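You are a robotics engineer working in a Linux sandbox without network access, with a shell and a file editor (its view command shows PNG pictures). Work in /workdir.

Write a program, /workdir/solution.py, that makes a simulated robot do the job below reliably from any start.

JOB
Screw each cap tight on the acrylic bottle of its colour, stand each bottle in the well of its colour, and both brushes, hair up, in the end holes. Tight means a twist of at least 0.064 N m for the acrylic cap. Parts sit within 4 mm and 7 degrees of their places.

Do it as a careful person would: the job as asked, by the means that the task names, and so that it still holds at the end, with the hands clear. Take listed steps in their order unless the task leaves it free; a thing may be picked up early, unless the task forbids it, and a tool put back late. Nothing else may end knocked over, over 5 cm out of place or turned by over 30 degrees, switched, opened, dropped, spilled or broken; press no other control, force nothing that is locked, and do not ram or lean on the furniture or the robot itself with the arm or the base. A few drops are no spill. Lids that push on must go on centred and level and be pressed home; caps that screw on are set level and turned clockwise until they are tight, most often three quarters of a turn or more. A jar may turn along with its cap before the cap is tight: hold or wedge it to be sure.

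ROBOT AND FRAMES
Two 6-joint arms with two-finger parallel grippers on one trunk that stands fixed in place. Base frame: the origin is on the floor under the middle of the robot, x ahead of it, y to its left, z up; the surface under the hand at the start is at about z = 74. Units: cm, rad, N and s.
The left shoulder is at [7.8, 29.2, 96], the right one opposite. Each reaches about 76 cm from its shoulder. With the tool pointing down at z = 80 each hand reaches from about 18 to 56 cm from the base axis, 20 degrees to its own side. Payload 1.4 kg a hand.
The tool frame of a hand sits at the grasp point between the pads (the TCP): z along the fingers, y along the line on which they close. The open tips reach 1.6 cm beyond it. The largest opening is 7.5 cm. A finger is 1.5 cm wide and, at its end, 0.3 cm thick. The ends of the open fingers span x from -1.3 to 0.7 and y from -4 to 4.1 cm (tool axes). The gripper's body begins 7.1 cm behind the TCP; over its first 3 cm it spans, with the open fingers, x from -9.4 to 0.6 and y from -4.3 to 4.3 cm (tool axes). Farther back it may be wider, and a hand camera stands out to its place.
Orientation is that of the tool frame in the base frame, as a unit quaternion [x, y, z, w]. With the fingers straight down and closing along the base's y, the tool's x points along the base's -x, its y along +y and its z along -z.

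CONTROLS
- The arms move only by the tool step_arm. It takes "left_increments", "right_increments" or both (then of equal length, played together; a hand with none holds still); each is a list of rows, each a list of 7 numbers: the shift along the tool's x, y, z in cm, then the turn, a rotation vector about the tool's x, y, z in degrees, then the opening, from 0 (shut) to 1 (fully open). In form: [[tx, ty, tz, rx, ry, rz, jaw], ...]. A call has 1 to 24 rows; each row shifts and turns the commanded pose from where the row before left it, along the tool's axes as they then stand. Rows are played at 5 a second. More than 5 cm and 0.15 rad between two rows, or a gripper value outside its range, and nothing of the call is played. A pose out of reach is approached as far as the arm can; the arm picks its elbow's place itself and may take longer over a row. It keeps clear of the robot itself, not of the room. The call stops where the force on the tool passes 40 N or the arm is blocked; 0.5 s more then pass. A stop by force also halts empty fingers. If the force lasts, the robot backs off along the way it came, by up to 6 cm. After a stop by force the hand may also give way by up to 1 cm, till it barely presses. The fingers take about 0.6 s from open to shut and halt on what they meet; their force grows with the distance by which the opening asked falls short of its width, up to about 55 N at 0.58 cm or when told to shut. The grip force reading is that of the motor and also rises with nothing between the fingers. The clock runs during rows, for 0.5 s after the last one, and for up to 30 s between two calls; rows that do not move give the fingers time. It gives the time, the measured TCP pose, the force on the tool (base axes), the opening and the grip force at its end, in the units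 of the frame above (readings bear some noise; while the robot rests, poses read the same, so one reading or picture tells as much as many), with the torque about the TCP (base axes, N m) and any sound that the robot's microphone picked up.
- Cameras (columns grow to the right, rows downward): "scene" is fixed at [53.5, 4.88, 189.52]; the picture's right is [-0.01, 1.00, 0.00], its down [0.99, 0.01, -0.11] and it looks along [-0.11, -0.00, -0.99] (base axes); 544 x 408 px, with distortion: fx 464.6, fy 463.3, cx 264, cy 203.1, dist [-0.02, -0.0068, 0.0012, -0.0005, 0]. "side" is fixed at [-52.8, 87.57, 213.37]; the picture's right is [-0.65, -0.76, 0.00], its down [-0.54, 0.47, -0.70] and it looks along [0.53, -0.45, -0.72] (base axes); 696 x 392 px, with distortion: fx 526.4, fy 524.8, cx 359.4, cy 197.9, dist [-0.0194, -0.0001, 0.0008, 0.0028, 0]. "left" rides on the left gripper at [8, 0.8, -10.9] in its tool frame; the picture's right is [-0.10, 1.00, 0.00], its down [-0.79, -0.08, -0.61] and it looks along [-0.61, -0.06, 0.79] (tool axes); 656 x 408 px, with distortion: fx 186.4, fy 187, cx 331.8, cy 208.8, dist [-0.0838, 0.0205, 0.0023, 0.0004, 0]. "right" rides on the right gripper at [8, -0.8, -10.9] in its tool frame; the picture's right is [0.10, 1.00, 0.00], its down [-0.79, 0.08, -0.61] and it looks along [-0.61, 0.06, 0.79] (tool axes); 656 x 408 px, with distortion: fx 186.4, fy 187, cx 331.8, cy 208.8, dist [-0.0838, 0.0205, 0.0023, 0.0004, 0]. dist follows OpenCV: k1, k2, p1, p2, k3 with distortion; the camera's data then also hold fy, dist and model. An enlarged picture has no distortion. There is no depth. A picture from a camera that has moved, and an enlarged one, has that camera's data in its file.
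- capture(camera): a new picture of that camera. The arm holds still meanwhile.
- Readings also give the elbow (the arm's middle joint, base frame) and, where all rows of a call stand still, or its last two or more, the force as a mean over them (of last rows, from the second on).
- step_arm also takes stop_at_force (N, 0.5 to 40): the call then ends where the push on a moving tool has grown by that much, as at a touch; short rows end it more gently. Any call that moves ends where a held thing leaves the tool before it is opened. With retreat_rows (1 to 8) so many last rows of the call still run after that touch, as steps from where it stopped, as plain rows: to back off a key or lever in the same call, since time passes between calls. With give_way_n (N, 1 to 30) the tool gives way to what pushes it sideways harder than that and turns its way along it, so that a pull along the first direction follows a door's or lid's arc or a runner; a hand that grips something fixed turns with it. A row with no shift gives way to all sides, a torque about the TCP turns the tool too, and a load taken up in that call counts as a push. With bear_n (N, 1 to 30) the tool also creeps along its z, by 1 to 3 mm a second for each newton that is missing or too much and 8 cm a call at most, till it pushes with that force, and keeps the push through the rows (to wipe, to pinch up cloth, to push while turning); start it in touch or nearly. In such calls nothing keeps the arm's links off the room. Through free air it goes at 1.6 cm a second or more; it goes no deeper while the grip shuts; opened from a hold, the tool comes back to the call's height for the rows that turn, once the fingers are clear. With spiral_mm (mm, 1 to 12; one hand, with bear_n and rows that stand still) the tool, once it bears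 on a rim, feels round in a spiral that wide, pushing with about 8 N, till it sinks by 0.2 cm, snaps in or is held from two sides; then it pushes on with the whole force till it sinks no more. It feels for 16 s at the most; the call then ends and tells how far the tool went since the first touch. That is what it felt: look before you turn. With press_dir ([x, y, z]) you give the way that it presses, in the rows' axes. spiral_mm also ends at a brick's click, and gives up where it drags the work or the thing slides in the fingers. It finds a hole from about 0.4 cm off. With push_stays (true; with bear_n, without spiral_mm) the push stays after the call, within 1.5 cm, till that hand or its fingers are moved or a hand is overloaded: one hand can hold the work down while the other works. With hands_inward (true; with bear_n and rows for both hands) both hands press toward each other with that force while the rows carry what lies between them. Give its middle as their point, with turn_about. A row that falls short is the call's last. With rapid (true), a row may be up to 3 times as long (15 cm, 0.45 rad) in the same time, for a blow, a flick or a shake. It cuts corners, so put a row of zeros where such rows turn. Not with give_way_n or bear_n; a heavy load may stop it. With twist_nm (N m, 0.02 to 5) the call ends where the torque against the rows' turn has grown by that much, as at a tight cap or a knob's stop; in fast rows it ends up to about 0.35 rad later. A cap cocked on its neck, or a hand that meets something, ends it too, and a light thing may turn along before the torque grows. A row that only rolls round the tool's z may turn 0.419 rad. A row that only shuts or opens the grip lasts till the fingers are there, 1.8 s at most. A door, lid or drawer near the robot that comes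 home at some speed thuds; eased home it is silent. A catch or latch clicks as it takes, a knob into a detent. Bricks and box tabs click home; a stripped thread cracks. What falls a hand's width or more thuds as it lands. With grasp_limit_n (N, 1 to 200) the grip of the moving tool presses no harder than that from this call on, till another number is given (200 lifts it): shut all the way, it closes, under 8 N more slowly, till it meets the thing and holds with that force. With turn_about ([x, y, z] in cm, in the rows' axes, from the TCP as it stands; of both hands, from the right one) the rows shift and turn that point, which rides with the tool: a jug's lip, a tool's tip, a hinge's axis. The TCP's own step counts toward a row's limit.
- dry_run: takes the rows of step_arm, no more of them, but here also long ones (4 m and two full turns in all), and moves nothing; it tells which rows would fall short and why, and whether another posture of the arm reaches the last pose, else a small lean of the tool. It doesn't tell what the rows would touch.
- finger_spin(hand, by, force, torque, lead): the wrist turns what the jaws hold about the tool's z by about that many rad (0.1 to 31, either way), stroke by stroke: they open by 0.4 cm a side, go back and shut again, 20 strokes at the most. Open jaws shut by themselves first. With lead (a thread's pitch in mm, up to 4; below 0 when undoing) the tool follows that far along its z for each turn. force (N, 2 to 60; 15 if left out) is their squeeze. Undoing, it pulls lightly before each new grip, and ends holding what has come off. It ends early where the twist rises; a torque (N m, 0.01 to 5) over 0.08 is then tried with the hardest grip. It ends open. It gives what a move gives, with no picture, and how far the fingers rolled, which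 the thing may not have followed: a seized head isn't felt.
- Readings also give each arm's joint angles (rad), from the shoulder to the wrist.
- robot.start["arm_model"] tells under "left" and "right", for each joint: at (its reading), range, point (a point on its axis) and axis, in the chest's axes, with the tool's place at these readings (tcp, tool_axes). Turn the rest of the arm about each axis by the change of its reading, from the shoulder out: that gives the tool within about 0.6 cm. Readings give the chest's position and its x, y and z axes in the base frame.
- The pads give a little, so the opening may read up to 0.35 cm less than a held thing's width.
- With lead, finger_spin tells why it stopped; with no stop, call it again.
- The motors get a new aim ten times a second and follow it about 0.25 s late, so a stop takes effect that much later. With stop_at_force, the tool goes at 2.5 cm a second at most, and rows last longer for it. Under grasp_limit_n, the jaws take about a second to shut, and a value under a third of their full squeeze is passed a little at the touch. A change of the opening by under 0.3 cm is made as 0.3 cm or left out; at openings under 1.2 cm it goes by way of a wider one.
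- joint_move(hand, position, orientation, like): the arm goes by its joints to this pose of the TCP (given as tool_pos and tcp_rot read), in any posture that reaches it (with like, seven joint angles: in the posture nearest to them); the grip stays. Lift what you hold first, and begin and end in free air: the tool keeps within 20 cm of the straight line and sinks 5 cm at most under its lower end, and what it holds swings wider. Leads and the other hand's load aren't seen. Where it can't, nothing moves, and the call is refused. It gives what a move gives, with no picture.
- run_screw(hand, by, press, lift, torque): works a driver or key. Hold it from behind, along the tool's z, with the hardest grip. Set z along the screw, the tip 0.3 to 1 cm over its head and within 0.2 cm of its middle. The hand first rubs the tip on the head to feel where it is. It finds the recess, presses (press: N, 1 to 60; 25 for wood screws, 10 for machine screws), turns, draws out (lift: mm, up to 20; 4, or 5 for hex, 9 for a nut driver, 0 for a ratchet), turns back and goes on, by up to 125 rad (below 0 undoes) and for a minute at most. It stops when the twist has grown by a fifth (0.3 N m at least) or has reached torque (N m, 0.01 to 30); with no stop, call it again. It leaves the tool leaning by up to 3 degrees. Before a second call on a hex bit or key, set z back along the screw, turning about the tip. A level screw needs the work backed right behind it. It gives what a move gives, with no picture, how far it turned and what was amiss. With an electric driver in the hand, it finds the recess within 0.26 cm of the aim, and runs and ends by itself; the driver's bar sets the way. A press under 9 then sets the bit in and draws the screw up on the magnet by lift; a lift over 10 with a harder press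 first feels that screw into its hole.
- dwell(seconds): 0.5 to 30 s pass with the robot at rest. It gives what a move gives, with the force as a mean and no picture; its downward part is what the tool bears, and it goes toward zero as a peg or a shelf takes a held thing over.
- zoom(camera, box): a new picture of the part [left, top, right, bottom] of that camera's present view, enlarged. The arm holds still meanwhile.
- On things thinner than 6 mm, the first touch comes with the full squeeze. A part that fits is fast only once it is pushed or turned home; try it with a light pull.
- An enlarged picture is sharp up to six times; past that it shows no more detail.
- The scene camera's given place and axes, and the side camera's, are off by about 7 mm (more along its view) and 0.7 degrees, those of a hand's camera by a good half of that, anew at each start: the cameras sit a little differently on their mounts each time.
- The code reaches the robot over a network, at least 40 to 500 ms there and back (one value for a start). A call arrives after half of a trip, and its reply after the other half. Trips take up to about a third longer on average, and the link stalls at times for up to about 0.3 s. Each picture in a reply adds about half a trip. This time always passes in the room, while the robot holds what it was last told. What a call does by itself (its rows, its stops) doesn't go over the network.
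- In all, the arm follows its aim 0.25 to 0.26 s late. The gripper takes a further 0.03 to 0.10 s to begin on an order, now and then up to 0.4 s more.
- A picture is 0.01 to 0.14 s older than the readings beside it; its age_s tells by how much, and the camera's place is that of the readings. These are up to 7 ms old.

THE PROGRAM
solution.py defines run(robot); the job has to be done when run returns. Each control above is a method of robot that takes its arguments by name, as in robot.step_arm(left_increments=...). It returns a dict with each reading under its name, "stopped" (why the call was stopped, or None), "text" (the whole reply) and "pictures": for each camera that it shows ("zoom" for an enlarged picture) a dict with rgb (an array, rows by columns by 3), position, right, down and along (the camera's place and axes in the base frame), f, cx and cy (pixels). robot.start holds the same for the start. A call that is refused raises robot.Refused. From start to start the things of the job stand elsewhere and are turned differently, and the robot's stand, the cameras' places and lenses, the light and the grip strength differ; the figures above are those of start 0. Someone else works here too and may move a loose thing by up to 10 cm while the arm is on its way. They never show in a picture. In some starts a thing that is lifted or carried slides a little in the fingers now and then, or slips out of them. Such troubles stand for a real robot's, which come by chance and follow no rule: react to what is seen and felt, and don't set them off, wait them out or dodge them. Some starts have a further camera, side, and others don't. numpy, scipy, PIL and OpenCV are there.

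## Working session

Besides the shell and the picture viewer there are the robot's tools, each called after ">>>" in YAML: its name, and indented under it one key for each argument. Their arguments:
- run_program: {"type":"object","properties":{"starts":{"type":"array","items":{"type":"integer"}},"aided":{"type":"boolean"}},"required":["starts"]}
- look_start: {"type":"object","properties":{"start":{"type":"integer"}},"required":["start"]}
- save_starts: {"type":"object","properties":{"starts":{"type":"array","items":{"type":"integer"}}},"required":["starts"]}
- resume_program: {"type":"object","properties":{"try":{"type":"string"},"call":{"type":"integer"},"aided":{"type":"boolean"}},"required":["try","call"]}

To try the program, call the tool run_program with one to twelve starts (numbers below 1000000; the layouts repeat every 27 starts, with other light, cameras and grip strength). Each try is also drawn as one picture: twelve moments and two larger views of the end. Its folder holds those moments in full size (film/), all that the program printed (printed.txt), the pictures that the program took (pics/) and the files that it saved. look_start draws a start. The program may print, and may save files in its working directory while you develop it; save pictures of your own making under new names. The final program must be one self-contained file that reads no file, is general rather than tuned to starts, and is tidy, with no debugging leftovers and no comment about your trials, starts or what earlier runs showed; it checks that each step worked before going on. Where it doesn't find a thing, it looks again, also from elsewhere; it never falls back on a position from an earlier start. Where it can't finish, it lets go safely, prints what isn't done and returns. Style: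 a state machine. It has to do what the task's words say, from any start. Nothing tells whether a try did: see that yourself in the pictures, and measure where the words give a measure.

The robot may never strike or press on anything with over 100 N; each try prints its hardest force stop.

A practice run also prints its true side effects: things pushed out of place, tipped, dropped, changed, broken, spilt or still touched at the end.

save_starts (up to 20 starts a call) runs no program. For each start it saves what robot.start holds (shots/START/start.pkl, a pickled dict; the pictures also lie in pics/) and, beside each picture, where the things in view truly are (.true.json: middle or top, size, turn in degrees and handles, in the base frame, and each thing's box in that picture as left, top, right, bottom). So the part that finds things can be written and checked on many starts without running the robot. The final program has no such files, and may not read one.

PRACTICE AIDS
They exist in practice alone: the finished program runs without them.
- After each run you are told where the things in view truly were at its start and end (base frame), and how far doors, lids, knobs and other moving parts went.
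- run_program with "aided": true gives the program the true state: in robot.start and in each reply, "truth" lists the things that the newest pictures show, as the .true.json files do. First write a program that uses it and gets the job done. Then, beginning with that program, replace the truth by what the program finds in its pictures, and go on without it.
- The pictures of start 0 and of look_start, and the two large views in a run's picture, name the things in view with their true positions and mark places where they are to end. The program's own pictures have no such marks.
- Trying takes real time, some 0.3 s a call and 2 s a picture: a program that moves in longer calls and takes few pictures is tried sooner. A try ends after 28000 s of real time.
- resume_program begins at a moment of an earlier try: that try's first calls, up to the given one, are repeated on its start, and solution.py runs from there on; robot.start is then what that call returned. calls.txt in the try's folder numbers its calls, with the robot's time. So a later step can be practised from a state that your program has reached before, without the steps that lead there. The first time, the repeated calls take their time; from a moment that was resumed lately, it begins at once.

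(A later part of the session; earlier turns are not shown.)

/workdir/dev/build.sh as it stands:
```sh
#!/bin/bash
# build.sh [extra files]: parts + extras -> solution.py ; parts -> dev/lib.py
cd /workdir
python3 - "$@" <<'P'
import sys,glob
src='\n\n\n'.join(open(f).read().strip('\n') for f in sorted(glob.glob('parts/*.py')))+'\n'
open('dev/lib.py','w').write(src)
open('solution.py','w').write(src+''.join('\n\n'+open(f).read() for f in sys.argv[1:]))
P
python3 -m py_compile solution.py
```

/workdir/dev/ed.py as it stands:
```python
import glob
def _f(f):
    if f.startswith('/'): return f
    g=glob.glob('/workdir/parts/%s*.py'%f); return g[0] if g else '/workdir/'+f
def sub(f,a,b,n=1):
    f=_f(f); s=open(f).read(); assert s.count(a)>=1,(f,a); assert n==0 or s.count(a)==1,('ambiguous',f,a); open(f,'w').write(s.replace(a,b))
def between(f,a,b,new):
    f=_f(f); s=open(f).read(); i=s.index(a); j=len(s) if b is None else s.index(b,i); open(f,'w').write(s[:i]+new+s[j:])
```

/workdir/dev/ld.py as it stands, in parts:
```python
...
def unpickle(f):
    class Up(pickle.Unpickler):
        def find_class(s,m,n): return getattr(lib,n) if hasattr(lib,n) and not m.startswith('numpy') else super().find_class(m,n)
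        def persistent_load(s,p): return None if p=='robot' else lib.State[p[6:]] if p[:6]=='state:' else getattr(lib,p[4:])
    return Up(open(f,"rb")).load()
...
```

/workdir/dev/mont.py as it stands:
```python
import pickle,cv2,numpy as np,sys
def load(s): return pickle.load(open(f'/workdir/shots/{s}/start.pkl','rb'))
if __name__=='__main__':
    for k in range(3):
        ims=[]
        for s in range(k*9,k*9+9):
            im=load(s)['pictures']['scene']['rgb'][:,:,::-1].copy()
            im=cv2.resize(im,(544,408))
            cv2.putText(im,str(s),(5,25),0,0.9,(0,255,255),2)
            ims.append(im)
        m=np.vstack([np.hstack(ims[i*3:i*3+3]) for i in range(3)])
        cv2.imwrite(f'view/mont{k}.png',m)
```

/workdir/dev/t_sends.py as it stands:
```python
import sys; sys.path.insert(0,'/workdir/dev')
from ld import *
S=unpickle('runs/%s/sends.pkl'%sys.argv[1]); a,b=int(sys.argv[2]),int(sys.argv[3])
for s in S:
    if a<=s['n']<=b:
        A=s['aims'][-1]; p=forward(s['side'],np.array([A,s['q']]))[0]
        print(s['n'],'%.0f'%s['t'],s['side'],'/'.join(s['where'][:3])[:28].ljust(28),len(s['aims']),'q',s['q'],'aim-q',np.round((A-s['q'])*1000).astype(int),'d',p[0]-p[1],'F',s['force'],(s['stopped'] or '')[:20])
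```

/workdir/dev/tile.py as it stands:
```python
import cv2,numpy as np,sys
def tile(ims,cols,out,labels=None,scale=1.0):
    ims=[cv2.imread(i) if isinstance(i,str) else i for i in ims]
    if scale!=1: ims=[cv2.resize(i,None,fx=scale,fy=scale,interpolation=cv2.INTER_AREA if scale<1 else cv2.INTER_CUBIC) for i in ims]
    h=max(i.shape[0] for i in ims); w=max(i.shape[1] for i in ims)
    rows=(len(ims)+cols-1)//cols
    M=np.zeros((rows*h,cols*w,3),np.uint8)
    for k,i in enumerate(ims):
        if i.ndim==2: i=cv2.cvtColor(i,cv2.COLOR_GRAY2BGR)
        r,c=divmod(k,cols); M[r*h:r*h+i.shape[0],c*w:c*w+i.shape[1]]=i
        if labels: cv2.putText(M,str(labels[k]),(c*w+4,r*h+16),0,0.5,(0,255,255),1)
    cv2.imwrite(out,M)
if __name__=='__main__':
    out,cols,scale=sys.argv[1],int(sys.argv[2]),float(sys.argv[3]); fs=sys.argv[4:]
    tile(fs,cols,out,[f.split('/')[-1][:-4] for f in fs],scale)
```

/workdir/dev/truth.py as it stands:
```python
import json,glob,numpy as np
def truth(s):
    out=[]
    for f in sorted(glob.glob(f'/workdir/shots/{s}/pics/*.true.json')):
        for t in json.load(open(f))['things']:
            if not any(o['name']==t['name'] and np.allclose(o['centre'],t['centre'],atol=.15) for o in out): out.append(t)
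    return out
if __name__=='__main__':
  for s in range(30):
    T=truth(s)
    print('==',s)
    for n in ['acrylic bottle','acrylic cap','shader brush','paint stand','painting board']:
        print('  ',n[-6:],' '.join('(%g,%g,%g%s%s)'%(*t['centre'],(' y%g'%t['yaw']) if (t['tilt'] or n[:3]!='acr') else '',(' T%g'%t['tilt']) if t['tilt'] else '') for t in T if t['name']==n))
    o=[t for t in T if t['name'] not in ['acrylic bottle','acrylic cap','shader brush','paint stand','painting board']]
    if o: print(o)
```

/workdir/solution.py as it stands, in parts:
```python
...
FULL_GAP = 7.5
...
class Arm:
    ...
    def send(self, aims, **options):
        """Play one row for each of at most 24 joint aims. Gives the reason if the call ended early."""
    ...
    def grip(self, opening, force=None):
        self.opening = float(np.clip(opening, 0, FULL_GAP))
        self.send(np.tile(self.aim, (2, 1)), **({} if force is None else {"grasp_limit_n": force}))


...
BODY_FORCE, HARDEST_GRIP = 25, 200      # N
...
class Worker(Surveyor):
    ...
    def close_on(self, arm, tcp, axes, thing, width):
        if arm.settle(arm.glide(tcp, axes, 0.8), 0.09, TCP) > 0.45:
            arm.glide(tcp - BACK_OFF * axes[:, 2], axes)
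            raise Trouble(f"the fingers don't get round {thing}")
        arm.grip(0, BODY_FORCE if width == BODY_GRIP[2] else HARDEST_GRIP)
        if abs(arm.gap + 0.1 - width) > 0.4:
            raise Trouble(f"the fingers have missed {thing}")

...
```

```bash
cd /workdir; for d in runs/037_*; do echo "== $d"; grep -E "LEAFLET|PUT|FORGOTTEN|leaflet|^SURVEY|^PICK|!!!" $d/log.txt | cut -c1-170 | sed -n 2,9p; done
```

```text
== runs/037_start409
PICK call 83 t 154 cpu 20 the cap of well 5 left cost 3.52 lean 35 held -35 from [54.71 26.3  75.5 ] -> [ 40.59 -19.98  74.6 ] 
PICK call 104 t 199 cpu 22 the cap of well 5 right cost 1.60 lean 0 held 0 from [ 40.51 -19.48  76.04] -> [ 26.01 -21.24  82.93] ONTO
PICK call 217 t 396 cpu 30 the bottle of well 5 left cost 3.20 lean 25 held -25 from [ 25.2  -21.89  79.5 ] -> [40.71 32.02 74.6 ] 
PICK call 240 t 439 cpu 32 the bottle of well 5 left cost 1.46 lean 0 held 0 from [40.54 32.12 79.52] -> [42.68 18.82 75.2 ] 
== runs/037_start432
  leaflet [63.95 -9.04 74.  ]
LEAFLET [63.95 -9.04 74.  ]
PUT the cap of well 1 [60.18 -4.19 74.  ] leaflet at 3.0
PICK call 82 t 179 cpu 26 the cap of well 1 right cost 6.41 lean 45 held -45 from [51.47 -6.73 75.66] -> [60.18 -4.19 74.  ] 
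FORGOTTEN
SURVEY call 109 t 235 cpu 28 
  leaflet [63.95 -9.04 74.  ]
PICK call 145 t 292 cpu 36 the cap of well 1 right cost 8.60 lean 45 held -45 from [60.25 -3.97 75.06] -> [31.32 23.5  74.6 ] 
== runs/037_start433
  leaflet [63.84 -4.06 74.  ]
LEAFLET [63.84 -4.06 74.  ]
PUT the cap of well 1 [ 64.78 -29.    74.  ] leaflet at 2.8
PICK call 101 t 243 cpu 25 the cap of well 1 right cost 4.95 lean 45 held -45 from [ 46.78 -26.96  75.66] -> [ 64.78 -29.    74.  ] 
FORGOTTEN
SURVEY call 124 t 292 cpu 26 
  leaflet [63.84 -4.06 74.  ]
PICK call 160 t 355 cpu 36 the cap of well 1 right cost 7.00 lean 40 held -40 from [ 64.89 -28.89  75.06] -> [31.79 20.97 74.6 ] 
== runs/037_start434
  leaflet [66.89 -5.26 74.  ]
LEAFLET [66.89 -5.26 74.  ]
PUT the cap of well 3 [61.99  2.08 74.  ] leaflet at 4.4
PICK call 82 t 162 cpu 22 the cap of well 3 left cost 9.92 lean 35 held -35 from [56.17 19.03 75.66] -> [61.99  2.08 74.  ] 
FORGOTTEN
SURVEY call 104 t 209 cpu 23 
  leaflet [66.89 -5.26 74.  ]
PICK call 140 t 256 cpu 32 the bottle of well 3 right cost 1.34 lean 0 held 0 from [ 31.2  -35.24  79.  ] -> [ 48.34 -25.04  74.6 ] 
== runs/037_start437
  leaflet [65.79 -4.98 74.  ]
LEAFLET [65.79 -4.98 74.  ]
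PUT the cap of well 5 [63.47 13.37 74.  ] leaflet at 4.3
PICK call 85 t 173 cpu 23 the cap of well 5 left cost 5.86 lean 30 held -30 from [55.99  2.62 75.66] -> [63.47 13.37 74.  ] 
FORGOTTEN
SURVEY call 108 t 218 cpu 24 
  leaflet [65.79 -4.98 74.  ]
PICK call 144 t 268 cpu 33 the bottle of well 5 right cost 1.57 lean 15 held -15 from [ 54.94 -15.09  79.14] -> [ 34.46 -24.2   74.6 ] 
== runs/037_start439
  leaflet [69.56  4.78 74.  ]
LEAFLET [69.56  4.78 74.  ]
PUT the cap of well 4 [ 63.32 -14.32  74.  ] leaflet at 3.9
PICK call 84 t 173 cpu 27 the cap of well 4 right cost 3.86 lean 35 held -35 from [ 58.92 -11.12  75.66] -> [ 63.32 -14.32  74.  ] 
FORGOTTEN
SURVEY call 106 t 221 cpu 29 
  leaflet [69.56  4.78 74.  ]
PICK call 142 t 272 cpu 37 the bottle of well 4 right cost 1.91 lean 35 held -35 from [59.29 -1.98 79.  ] -> [ 47.73 -25.66  74.6 ] 
== runs/037_start441
  leaflet [63.54  1.06 74.  ]
LEAFLET [63.54  1.06 74.  ]
PUT the cap of well 4 [ 59.22 -15.82  74.  ] leaflet at 3.4
PICK call 87 t 192 cpu 23 the cap of well 4 right cost 2.83 lean 25 held -25 from [51.69 -3.32 75.66] -> [ 59.22 -15.82  74.  ] 
FORGOTTEN
SURVEY call 107 t 237 cpu 24 
  leaflet [63.54  1.06 74.  ]
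PICK call 143 t 293 cpu 34 the cap of well 4 right cost 5.32 lean 25 held -25 from [ 59.45 -15.75  75.06] -> [26.69 -7.44 74.6 ] 
== runs/037_start442
  leaflet [68.87 -4.42 74.  ]
LEAFLET [68.87 -4.42 74.  ]
PUT the cap of well 2 [62.53 -5.63 74.  ] leaflet at 6.7
PICK call 86 t 206 cpu 25 the cap of well 2 right cost 3.51 lean 35 held -35 from [ 46.66 -24.31  75.66] -> [62.53 -5.63 74.  ] 
FORGOTTEN
SURVEY call 109 t 255 cpu 26 
  leaflet [68.87 -4.42 74.  ]
PICK call 145 t 315 cpu 35 the bottle of well 2 left cost 1.44 lean 0 held 0 from [56.07 29.76 78.95] -> [47.96 36.62 74.6 ] 
== runs/037_start447
  leaflet [ 64.34 -16.96  74.  ]
LEAFLET [ 64.34 -16.96  74.  ]
PUT the cap of well 2 [ 61.05 -25.76  74.  ] leaflet at 4.3
PICK call 85 t 174 cpu 24 the cap of well 2 right cost 3.01 lean 25 held -25 from [ 27.27 -38.35  75.66] -> [ 61.05 -25.76  74.  ] 
FORGOTTEN
SURVEY call 106 t 217 cpu 25 
  leaflet [ 64.34 -16.96  74.  ]
PICK call 142 t 269 cpu 34 the bottle of well 2 left cost 1.58 lean 20 held -20 from [54.67  9.78 78.98] -> [45.53 16.62 74.6 ] 
== runs/037_start449
  leaflet [65.72  5.16 74.  ]
LEAFLET [65.72  5.16 74.  ]
PUT the cap of well 3 [62.52 19.03 74.  ] leaflet at 4.9
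PICK call 84 t 165 cpu 24 the cap of well 3 left cost 2.97 lean 25 held -25 from [28.37 29.41 75.66] -> [62.52 19.03 74.  ] 
FORGOTTEN
SURVEY call 105 t 205 cpu 25 
  leaflet [65.72  5.17 74.  ]
PICK call 141 t 251 cpu 34 the cap of well 3 left cost 6.01 lean 25 held -25 from [62.24 19.22 75.06] -> [ 32.22 -17.07  74.6 ] 
== runs/037_start453
  leaflet [ 60.98 -14.8   74.  ]
LEAFLET [ 60.98 -14.8   74.  ]
PUT the cap of well 2 [ 57.52 -14.04  74.  ] leaflet at 3.6
PICK call 82 t 169 cpu 28 the cap of well 2 right cost 4.03 lean 15 held 15 from [ 22.74 -12.9   75.66] -> [ 57.52 -14.04  74.  ] 
FORGOTTEN
SURVEY call 105 t 214 cpu 29 
  leaflet [ 60.98 -14.8   74.  ]
PICK call 142 t 266 cpu 37 the cap of well 2 right cost 5.43 lean 30 held -30 from [ 57.51 -14.09  75.06] -> [31.59 21.03 74.6 ] 
== runs/037_start456
  leaflet [ 60.55 -15.83  74.  ]
LEAFLET [ 60.55 -15.83  74.  ]
PUT the cap of well 4 [ 59.01 -23.36  74.  ] leaflet at 3.0
PICK call 84 t 188 cpu 23 the cap of well 4 right cost 3.14 lean 30 held -30 from [54.45 -6.07 75.66] -> [ 59.01 -23.36  74.  ] 
FORGOTTEN
SURVEY call 106 t 234 cpu 24 
  leaflet [ 60.55 -15.83  74.  ]
PICK call 142 t 291 cpu 32 the cap of well 4 right cost 4.72 lean 25 held -25 from [ 58.7  -23.46  75.06] -> [29.14 16.55 74.6 ] 
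```

```bash
cd /workdir; dev/build.sh; sed -n 90,263p parts/40_arm.py; tail -175 runs/036_start414/calls.txt | cut -c1-150 | awk 'NR%1==0' | head -90 | cut -c1-110 | paste - - | head -50
```

```text
    ERROR_SPREAD = np.repeat([0.02, 0.04, 1.5, 0.012, 0.004, 0.35, 0.0015], [3, 3, 3, 2, 3, 3, 2])
    VIEW_NOISE = np.diag(np.repeat([0.0018, 0.045], 3) ** 2)

    def __init__(self, robot, name):
        self.robot, self.name, self.side = robot, name, 1 if name == "left" else -1
        self.errors = self.USUAL_ERRORS
        self.shift = np.zeros(3)        # how far the tool truly is from its reading when it is low and near the robot
        self.stations = []              # joint readings, each with the camera's true pose and its covariance
        self.read(robot.start)
        self.aim, self.opening = self.q, min(self.gap, FULL_GAP)
        self.load = None                # what the hand holds, in tool axes
        self.moving, self.parked = False, False
        self.fell_short = False         # the robot has cut the last move short to keep clear of itself
        self.camera = HandCamera(robot, self)

    def read(self, reply):
        axes = Rotation.from_quat(reply[self.name + "_tcp_rot"]).as_matrix()
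        self.q = backward(self.side, np.array(reply[self.name + "_tool_pos"]), axes)
        if np.isnan(self.q).any():
            self.q = np.delete(reply[self.name + "_joint angles"], 2)
        self.gap, self.force = reply[self.name + "_finger_gap"], np.array(reply[self.name + "_ft_force"])
        return reply

    def foot(self):
        return arm_root(self.side), from_vector(np.append(self.errors[9:11], 0)), self.errors[6:9]

    def offsets(self, q):
        """True joint angles less their readings. The hand's weight takes up the play of the wrist."""
        pitch, swing, roll = q[..., 1] + q[..., 2] + q[..., 3] - np.pi, q[..., 4] - np.pi / 2, q[..., 5]
        below = WRIST_LINK + 5 * np.cos(swing) - 1.5 * np.sin(swing) * np.sin(roll)
        levers = np.stack([-below * np.sin(pitch) - 1.5 * np.cos(roll) * np.cos(pitch),
                           -np.cos(pitch) * (5 * np.sin(swing) + 1.5 * np.sin(roll) * np.cos(swing))], -1)
        return self.errors[:6] + self.errors[17:] * np.tanh(levers) @ np.eye(6)[3:5]

    def pose(self, q=None):
        """The true TCP and tool axes at joint readings."""
        q = self.q if q is None else q
        tcp, axes, _ = forward(self.side, q + self.offsets(q))
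        root, tilt, shift = self.foot()
        return (tcp - root) @ tilt.T + root + shift, tilt @ axes

    def joints(self, tcp, axes):
        """The joint readings at which the tool truly has a pose."""
        root, tilt, shift = self.foot()
        q = backward(self.side, (tcp - shift - root) @ tilt + root, tilt.T @ axes)
        return q - self.offsets(q - self.errors[:6])

    def balls(self, q, gap, load=None):
        """Centres and radii of balls that cover the hand, its load and the forearm."""
        fingers = FINGER_BALLS + np.sign(FINGER_BALLS) * [0, gap / 2, 0, 0]
        parts = np.vstack([fingers, HAND_BALLS] + ([] if load is None else [np.column_stack(load.balls())]))
        tcp, axes = self.pose(q)
        _, elbow, pitch, _ = (joint[..., None, :] for joint in forward(self.side, q)[2])
        forearm = pitch + np.linspace(0, 1, 6)[:, None] * (elbow - pitch)
        return (np.concatenate([tcp[..., None, :] + parts[:, :3] @ inverse(axes), forearm], -2),
                np.append(parts[:, 3], np.full(6, 5.0)))

    def carried(self):
        return self.load.carried(*self.pose())

    def load_solids(self, margin=0.0):
        return [] if self.load is None else self.carried().solids(margin)

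    def note(self, view):
        """Keep the true camera pose of a view, along with the first and the latest others."""
        station = self.camera.joints_of(view), view.place, view.axes, view.covariance
        self.stations = self.stations[:8] + self.stations[8:][-15:] + [station]

    def calibrate(self):
        """Fit the error model to the noted camera poses; gives the misfit, 1 being usual."""
        q, places, axes, covariances = (np.array(part) for part in zip(*self.stations))
        weights = np.linalg.inv(np.linalg.cholesky(covariances + self.VIEW_NOISE))

        def misfit(errors):
            self.errors = errors
            place, turned = self.camera.pose_at(q)
            misses = np.column_stack([to_vector(turned @ inverse(axes)), place - places])
            return np.append(apply(weights, misses), (errors - self.USUAL_ERRORS) / self.ERROR_SPREAD)

        result = least_squares(misfit, self.errors, x_scale=self.ERROR_SPREAD, loss="soft_l1", f_scale=2.5)
        self.errors, near = result.x, backward(self.side, np.array([25.0, 15 * self.side, 80]), TOOL_DOWN)
        self.shift = self.pose(near)[0] - forward(self.side, near)[0]
        return np.sqrt(np.mean(result.fun[:6 * len(q)] ** 2))

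    def anchor(self):
        """Set the commanded pose, which steps are counted from, to where the arm is."""
        self.aim = np.clip(self.q, JOINT_LOW + 0.01, JOINT_HIGH - 0.01)
        tcp, axes, _ = forward(self.side, self.aim)
        with suppress(self.robot.Refused):
            self.read(self.robot.joint_move(
                hand=self.name, position=tcp.tolist(), orientation=Rotation.from_matrix(axes).as_quat().tolist(),
                like=np.insert(self.aim, 2, 0).tolist()))

    def rest(self):
        if self.moving:
            self.read(self.robot.dwell(seconds=0.5))
        self.moving = False

    def send(self, aims, **options):
        """Play one row for each of at most 24 joint aims. Gives the reason if the call ended early."""
        tcp, axes, _ = forward(self.side, np.vstack([self.aim, aims]))
        back = inverse(axes[:-1])
        rows = np.column_stack([apply(back, np.diff(tcp, axis=0)), np.degrees(to_vector(back @ axes[1:])),
                                np.full(len(aims), self.opening / FULL_GAP)])
        reply = self.read(self.robot.step_arm(**{self.name + "_increments": rows.tolist()}, **options))
        self.moving, self.parked = np.abs(rows[-2:, :6]).max() > 0, False
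        short = next((key for key in reply if "out of reach" in key), None)
        stopped, self.fell_short = reply["stopped"] or short, bool(short)
        self.aim = self.q if stopped else aims[-1]
        return stopped

    def aims_along(self, path, stride, turn, push):
        """Aims for a path of joint angles, set ahead by the joints' friction and by their give under a push."""
        path = np.vstack([self.q, path])
        tcp, axes, _ = forward(self.side, path)
        stretch = 1 / np.sin(np.clip(path[:, 2] - ELBOW_STRAIGHT, 0.2, np.pi / 2))     # a straight elbow is slow
        cost = np.max([norm(np.diff(tcp, axis=0)) / stride, norm(to_vector(inverse(axes[:-1]) @ axes[1:])) / turn,
                       np.abs(np.diff(stretch)) / 0.13], axis=0)
        progress = np.concatenate([[0], np.cumsum(cost + 1e-6)])
        stations = np.linspace(0, progress[-1], int(progress[-1]) + 2)
        points = np.stack([np.interp(stations, progress, column) for column in path.T], 1)
        lead, aims = np.clip(self.aim - self.q, -JOINT_FRICTION, JOINT_FRICTION), [self.aim]
        for before, point in zip(points, points[1:]):
            keen = np.minimum(np.abs(point - before) / (0.5 * JOINT_SLACK), 1)
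            lead = lead + keen * (JOINT_FRICTION * np.sign(point - before) - lead)
            aim = point + lead + self.give(point, push)
            old, new = forward(self.side, np.array([aims[-1], aim]))[1]
            aims.extend(np.linspace(aims[-1], aim, int(norm(to_vector(old.T @ new)) / WIDEST_TURN) + 2)[1:])
        return np.array(aims[1:])

    def give(self, q, push):
        """How far the joints yield when the TCP pushes straight down with a force."""
        heights = forward(self.side, q + np.vstack([np.zeros(6), 1e-5 * np.eye(6)]))[0][:, 2]
        return -push * (heights[1:] - heights[0]) / 1e-5 / JOINT_STIFFNESS

    def follow(self, path, stride=3.0, push=0.0):
        aims = self.aims_along(path, stride, min(0.11, 0.06 * stride), push)
        aims = np.vstack([aims, np.tile(aims[-1], (2, 1))])
        for part in np.array_split(aims, (len(aims) - 1) // 24 + 1):
            stopped = self.send(part)
            if stopped:
                raise Trouble(f"the {self.name} arm was stopped: {stopped}")

    def glide(self, tcp, axes, stride=1.0, push=0.0):
        """Move straight to a pose; gives its joint angles."""
        first, turned = self.pose()
        parts = np.linspace(0, 1, 9)[1:, None]
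        path = self.joints(first + parts * (tcp - first), from_vector(parts * to_vector(axes @ turned.T)) @ turned)
        if joint_room(path).min() < 0:
            raise Trouble(f"the {self.name} arm can't reach that far")
        self.follow(path, stride, push)
        return path[-1]

    def settle(self, q, tolerance, point, tries=8):
        """Nudge the aim until a point of the tool rests where the joint angles q put it; gives the miss."""
        for attempt in range(tries):
            if self.miss(q, point) < tolerance * (1 + attempt / tries):
                break
            error = np.clip(q - self.q, -0.03, 0.03)
            way = np.sign(error)
            slack = np.maximum(0.7 * JOINT_FRICTION - (self.aim - self.q) * way, 0) * way
            aim = self.aim + np.where(np.abs(error) > JOINT_SLACK, 0.7 * error + slack, 0)
            if norm(self.force) > BLOCKING_FORCE or self.send(np.tile(aim, (3, 1))):
                break
        return self.miss(q, point)

    def miss(self, q, point):
        tcp, axes = self.pose(np.array([self.q, q]))
        shift = np.diff(tcp + apply(axes, point), axis=0)[0]
        return norm(shift * [1, 1, 0.5]) + max(0, 5 * norm(to_vector(axes[0] @ axes[1].T)) - 0.07)

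    def grip(self, opening, force=None):
        self.opening = float(np.clip(opening, 0, FULL_GAP))
        self.send(np.tile(self.aim, (2, 1)), **({} if force is None else {"grasp_limit_n": force}))
1172 1948.1 s zoom	1173 1948.4 s zoom
1174 1950.7 s step_arm	1175 1952.1 s step_arm
1176 1954.1 s step_arm	1177 1958.4 s step_arm
1178 1962.4 s step_arm	1179 1962.5 s zoom
1180 1962.8 s zoom	1181 1965.4 s step_arm
1182 1965.6 s zoom	1183 1965.8 s zoom
1184 1968.6 s step_arm	1185 1969.8 s step_arm
1186 1971.1 s step_arm	1187 1972.5 s step_arm
1188 1974.4 s step_arm	1189 1976.3 s step_arm
1190 1976.5 s zoom	1191 1981.2 s step_arm
1192 1985.5 s step_arm	1193 1986.3 s joint_move
1194 1990.1 s step_arm	1195 1990.2 s zoom
1196 1991.7 s step_arm	1197 1992.9 s step_arm
1198 1993.1 s zoom	1199 1995.3 s step_arm
1200 1996.6 s step_arm	1201 1999.5 s step_arm
1202 1999.6 s zoom	1203 2000.2 s zoom
1204 2002.7 s step_arm	1205 2002.9 s zoom
1206 2003.1 s zoom	1207 2005.2 s step_arm
1208 2006.4 s step_arm	1209 2007.7 s step_arm
1210 2009.1 s step_arm	1211 2010.8 s step_arm
1212 2012.2 s step_arm	1213 2013.7 s step_arm
1214 2014.9 s step_arm	1215 2016.7 s step_arm
1216 2016.9 s zoom	1217 2022.2 s step_arm
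1218 2022.3 s zoom	1219 2024.0 s step_arm
1220 2026.0 s step_arm	1221 2026.2 s zoom
1222 2028.2 s step_arm	1223 2029.4 s step_arm
1224 2030.6 s step_arm	1225 2031.9 s step_arm
1226 2032.7 s joint_move	1227 2034.0 s step_arm
1228 2035.8 s step_arm	1229 2041.3 s step_arm
1230 2041.4 s zoom	1231 2041.7 s zoom
1232 2042.0 s zoom	1233 2042.3 s zoom
1234 2042.5 s zoom	1235 2042.7 s zoom
1236 2042.9 s zoom	1237 2043.1 s zoom
1238 2043.3 s zoom	1239 2043.5 s zoom
1240 2043.7 s zoom	1241 2045.4 s joint_move
1242 2048.7 s step_arm	1243 2048.8 s zoom
1244 2051.6 s step_arm	1245 2051.7 s zoom
1246 2054.5 s step_arm	1247 2054.6 s zoom
1248 2057.0 s step_arm	1249 2057.2 s zoom
1250 2061.8 s step_arm	1251 2062.7 s joint_move
1252 2067.1 s step_arm	1253 2067.2 s zoom
1254 2069.6 s step_arm	1255 2069.8 s zoom
1256 2073.2 s step_arm	1257 2073.4 s zoom
1258 2075.9 s step_arm	1259 2076.0 s zoom
1260 2078.8 s step_arm	1261 2078.9 s zoom
```

```bash
cd /workdir; cat dev/pics.py | head -20; python3 dev/pics.py 036_start414 1214 1226; grep -h -B9 "missed a brush" runs/034_*/log.txt | cut -c1-200
```

```text
import sys,glob,re,cv2,numpy as np
# pics.py run first last [cols] : tile the pictures whose file numbers lie in a range
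run,a,b=sys.argv[1],int(sys.argv[2]),int(sys.argv[3]); cols=int(sys.argv[4]) if len(sys.argv)>4 else 4
fs=sorted([f for f in glob.glob('/workdir/runs/%s/pics/*.png'%run) if a<=int(f.split('/')[-1].split('_')[0])<=b],key=lambda f:int(f.split('/')[-1].split('_')[0]))
W=1500//cols; H=int(W*408/656); out=np.zeros((H*((len(fs)-1)//cols+1),W*cols,3),np.uint8)
for i,f in enumerate(fs):
    im=cv2.resize(cv2.imread(f),(W,H),interpolation=cv2.INTER_AREA); cv2.putText(im,f.split('/')[-1][:-4],(3,14),0,0.5,(0,255,255),1)
    out[i//cols*H:i//cols*H+H,i%cols*W:i%cols*W+W]=im
cv2.imwrite('/workdir/view/a.png',out); print(len(fs))
6
      down push 0: off [ 0.05 -0.02 -0.27] F [ 1.8 -0.3  0.5]
      down push 0: off [ 0.06  0.03 -0.2 ] F [-5.2  1.5  0.5]
      down push 0: off [0.1  0.02 0.04] F [ 2.4 -0.8  5.1]
      fit #1049 bottle L9.85 sp 0.25 share 0.92 n 73/79 paint 0.90 d [0.07 0.08 0.05] err [ 0.07 -0.02  0.05] tilt 0.5/0
    placed the bottle of well 5 [38.23 19.71 75.25] home ([37.9, 18.8, 79.6], -48.0, 0) None
CHOOSE call 1049 t 1755 cpu 117 
PICK call 1049 t 1755 cpu 117 a brush left cost 5.86 lean 25 held -65 from [25.79  9.2  76.21] -> [37.84 -6.49 75.2 ] 
      fit #1054 brush L19.50 sp 0.15 share 0.98 n 47/48 paint 0.96 d [-0.1   0.05  0.05] err [-0.13  0.01 -0.04] tilt 90.7/90
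      settle 0.07/0.09 n1056
  !!! Trouble('the fingers have missed a brush') 
```

View /workdir/view/a.png

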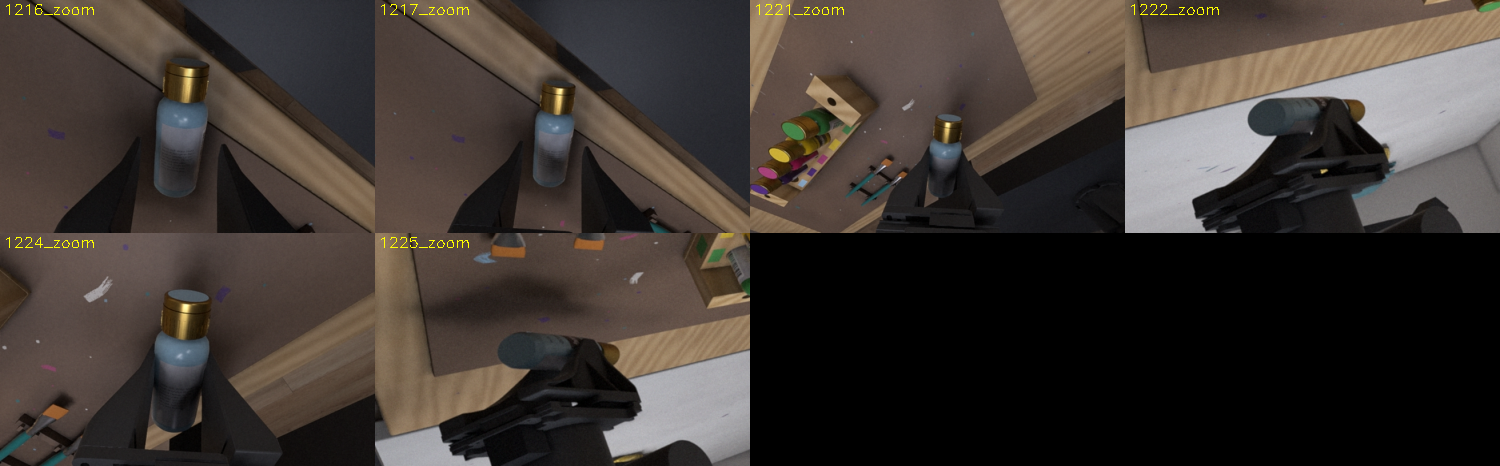

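```bash
cd /workdir; python3 - <<'P'
import glob,os,cv2,numpy as np
run='036_start414'
calls=[int(l.split()[0]) for l in open('runs/%s/calls.txt'%run) if 'zoom' in l]
files=sorted(glob.glob('runs/%s/pics/*_zoom.png'%run),key=lambda f:int(os.path.basename(f).split('_')[0]))
m=dict(zip(calls,files))
after=[c for c in calls if c>1262]
print(after)
sel=[1221]+after[:0]+[c for c in after if 1262<c<1285][:5]
ims=[cv2.resize(cv2.imread(m[c]),(560,348)) for c in sel]
for im,c in zip(ims,sel): cv2.putText(im,str(c),(3,14),0,0.5,(0,255,255),1)
while len(ims)<6: ims.append(ims[0]*0)
cv2.imwrite('view/a.png',np.vstack([np.hstack(ims[:3]),np.hstack(ims[3:6])]))
P
python3 dev/t_sends.py 034_start303 1054 1060 | cut -c1-220; grep -h "closed gap" runs/034_*/log.txt runs/035_*/log.txt | awk '$3<2{print $3}' | sort | uniq -c | paste -s
```

```text
[1263, 1265, 1268, 1273, 1274, 1276, 1277, 1279, 1280, 1299, 1301, 1304, 1314, 1315, 1317, 1318, 1331, 1337, 1341, 1343]
1055 1766 1 follow/glide/close_on        6 q [ 1.05  0.89  1.59  1.06  1.81 -0.55] aim-q [ 0  5  2 -9  6 -7] d [ 0.12  0.01 -0.23] F [-0.6 -1.5  3. ] 
1056 1767 1 settle/close_on/pick         3 q [ 1.05  0.89  1.59  1.06  1.81 -0.56] aim-q [ 1  2  2 -9  6 -6] d [ 0.11 -0.04 -0.15] F [-2.1  5.1  3.3] 
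1057 1768 1 grip/close_on/pick           2 q [ 1.05  0.89  1.59  1.06  1.82 -0.56] aim-q [ 2  0  6 -8 -3 -5] d [-0.1  -0.03 -0.15] F [-4.1  6.   2.2] 
1059 1770 1 grip/let_go/free_hands       2 q [ 1.05  0.89  1.59  1.06  1.82 -0.56] aim-q [-1  3 -3  2  0  1] d [ 0.01  0.01 -0.03] F [-1.1 -0.2  0.4] 
1060 1772 1 follow/glide/let_go          6 q [ 1.07  0.87  1.5   1.18  1.82 -0.54] aim-q [ 1 -8  3  6 -9  5] d [-0.24  0.01  0.24] F [ 2.7 -2.6 -4.5] 
      5 0.90	      1 0.91	      3 0.92	      2 0.93	     11 0.94	      7 0.95	      7 0.96	     12 0.97	      1 0.99
```

View /workdir/view/a.png

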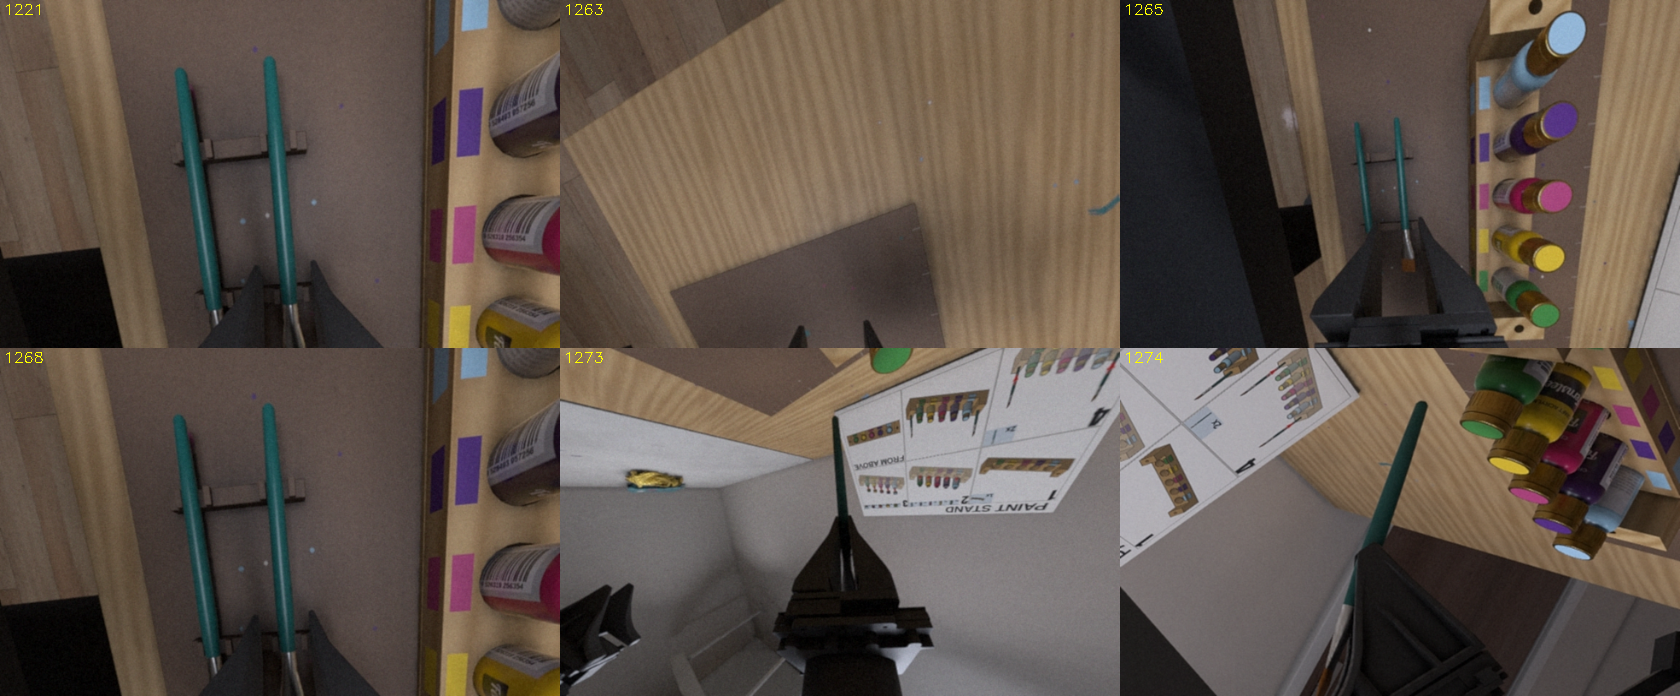

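```bash
cd /workdir; python3 - <<'P'
import sys; sys.path.insert(0,'dev')
from ld import *
S=unpickle('runs/034_start303/sends.pkl')
for a,b in zip(S,S[1:]):
    if 1055<=b['n']<=1060: print(b['n'],'%.1f'%(b['t']-a['t']),b['gap'],b['where'][:2])
import collections
for f in sorted(glob.glob('runs/03[3457]_*/sends.pkl')):
    S=unpickle(f)
    for a,b,c in zip(S,S[1:],S[2:]):
        if b['where'][:2]==['grip','close_on'] and abs(b['gap']-c['gap'])>0.15 and c['where'][0]!='grip': print(f[5:17],b['n'],'%.1f'%(b['t']-a['t']),a['gap'],b['gap'],c['gap'],c['where'][:2])
        if b['where'][0]=='grip' and b['where'][1]!='close_on' and abs(b['gap']-c['gap'])>0.15 and c['where'][0]!='grip' and a['side']==b['side']==c['side']: print('   open',f[5:17],b['n'],'%.1f'%(b['t']-a['t']),a['gap'],b['gap'],c['gap'],b['where'][1])
P
```

```text
1055 2.0 2.63 ['follow', 'glide']
1056 1.2 2.63 ['settle', 'close_on']
1057 1.2 2.13 ['grip', 'close_on']
1059 1.9 3.02 ['grip', 'let_go']
1060 1.8 3.02 ['follow', 'glide']
033_start201 750 2.0 5.06 3.38 1.94 ['follow', 'travel']
034_start297 1055 2.5 5.15 3.35 0.0 ['follow', 'travel']
034_start315 1131 2.0 5.14 3.4 0.89 ['follow', 'travel']
034_start318 910 1.7 5.08 3.38 0.0 ['follow', 'travel']
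037_start456 329 2.1 5.15 3.4 0.0 ['follow', 'travel']
```

```bash
cd /workdir; python3 - <<'P'
import sys; sys.path.insert(0,'dev')
from ed import *
between('40','    def grip(self',None,'''    def grip(self, opening, force=None, width=None):
        """Move the fingers to an opening, or shut them on a thing of a width; late ones get a second wait."""
        self.opening = float(np.clip(opening, 0, FULL_GAP))
        for _ in range(2):
            self.send(np.tile(self.aim, (2, 1)), **({} if force is None else {"grasp_limit_n": force}))
            if abs(self.gap - (width or self.opening)) < 0.3:
                break
''')
sub('90','else HARDEST_GRIP)','else HARDEST_GRIP, width)')
P
dev/build.sh; grep -n "\.grip(" solution.py; awk 'length>120' solution.py | wc -l; cp -r parts /tmp/parts_038; md5sum solution.py
```

```text
1945:        arm.grip(width + JAW_ROOM)
1952:        arm.grip(0, BODY_FORCE if width == BODY_GRIP[2] else HARDEST_GRIP, width)
2091:        arm.grip(arm.gap + RELEASE_ROOM)
2132:        arm.grip(CAP_GRIP[2] + JAW_ROOM)
0
39ebbe8868dbb2aa201905a5ef0538a7  solution.py
```

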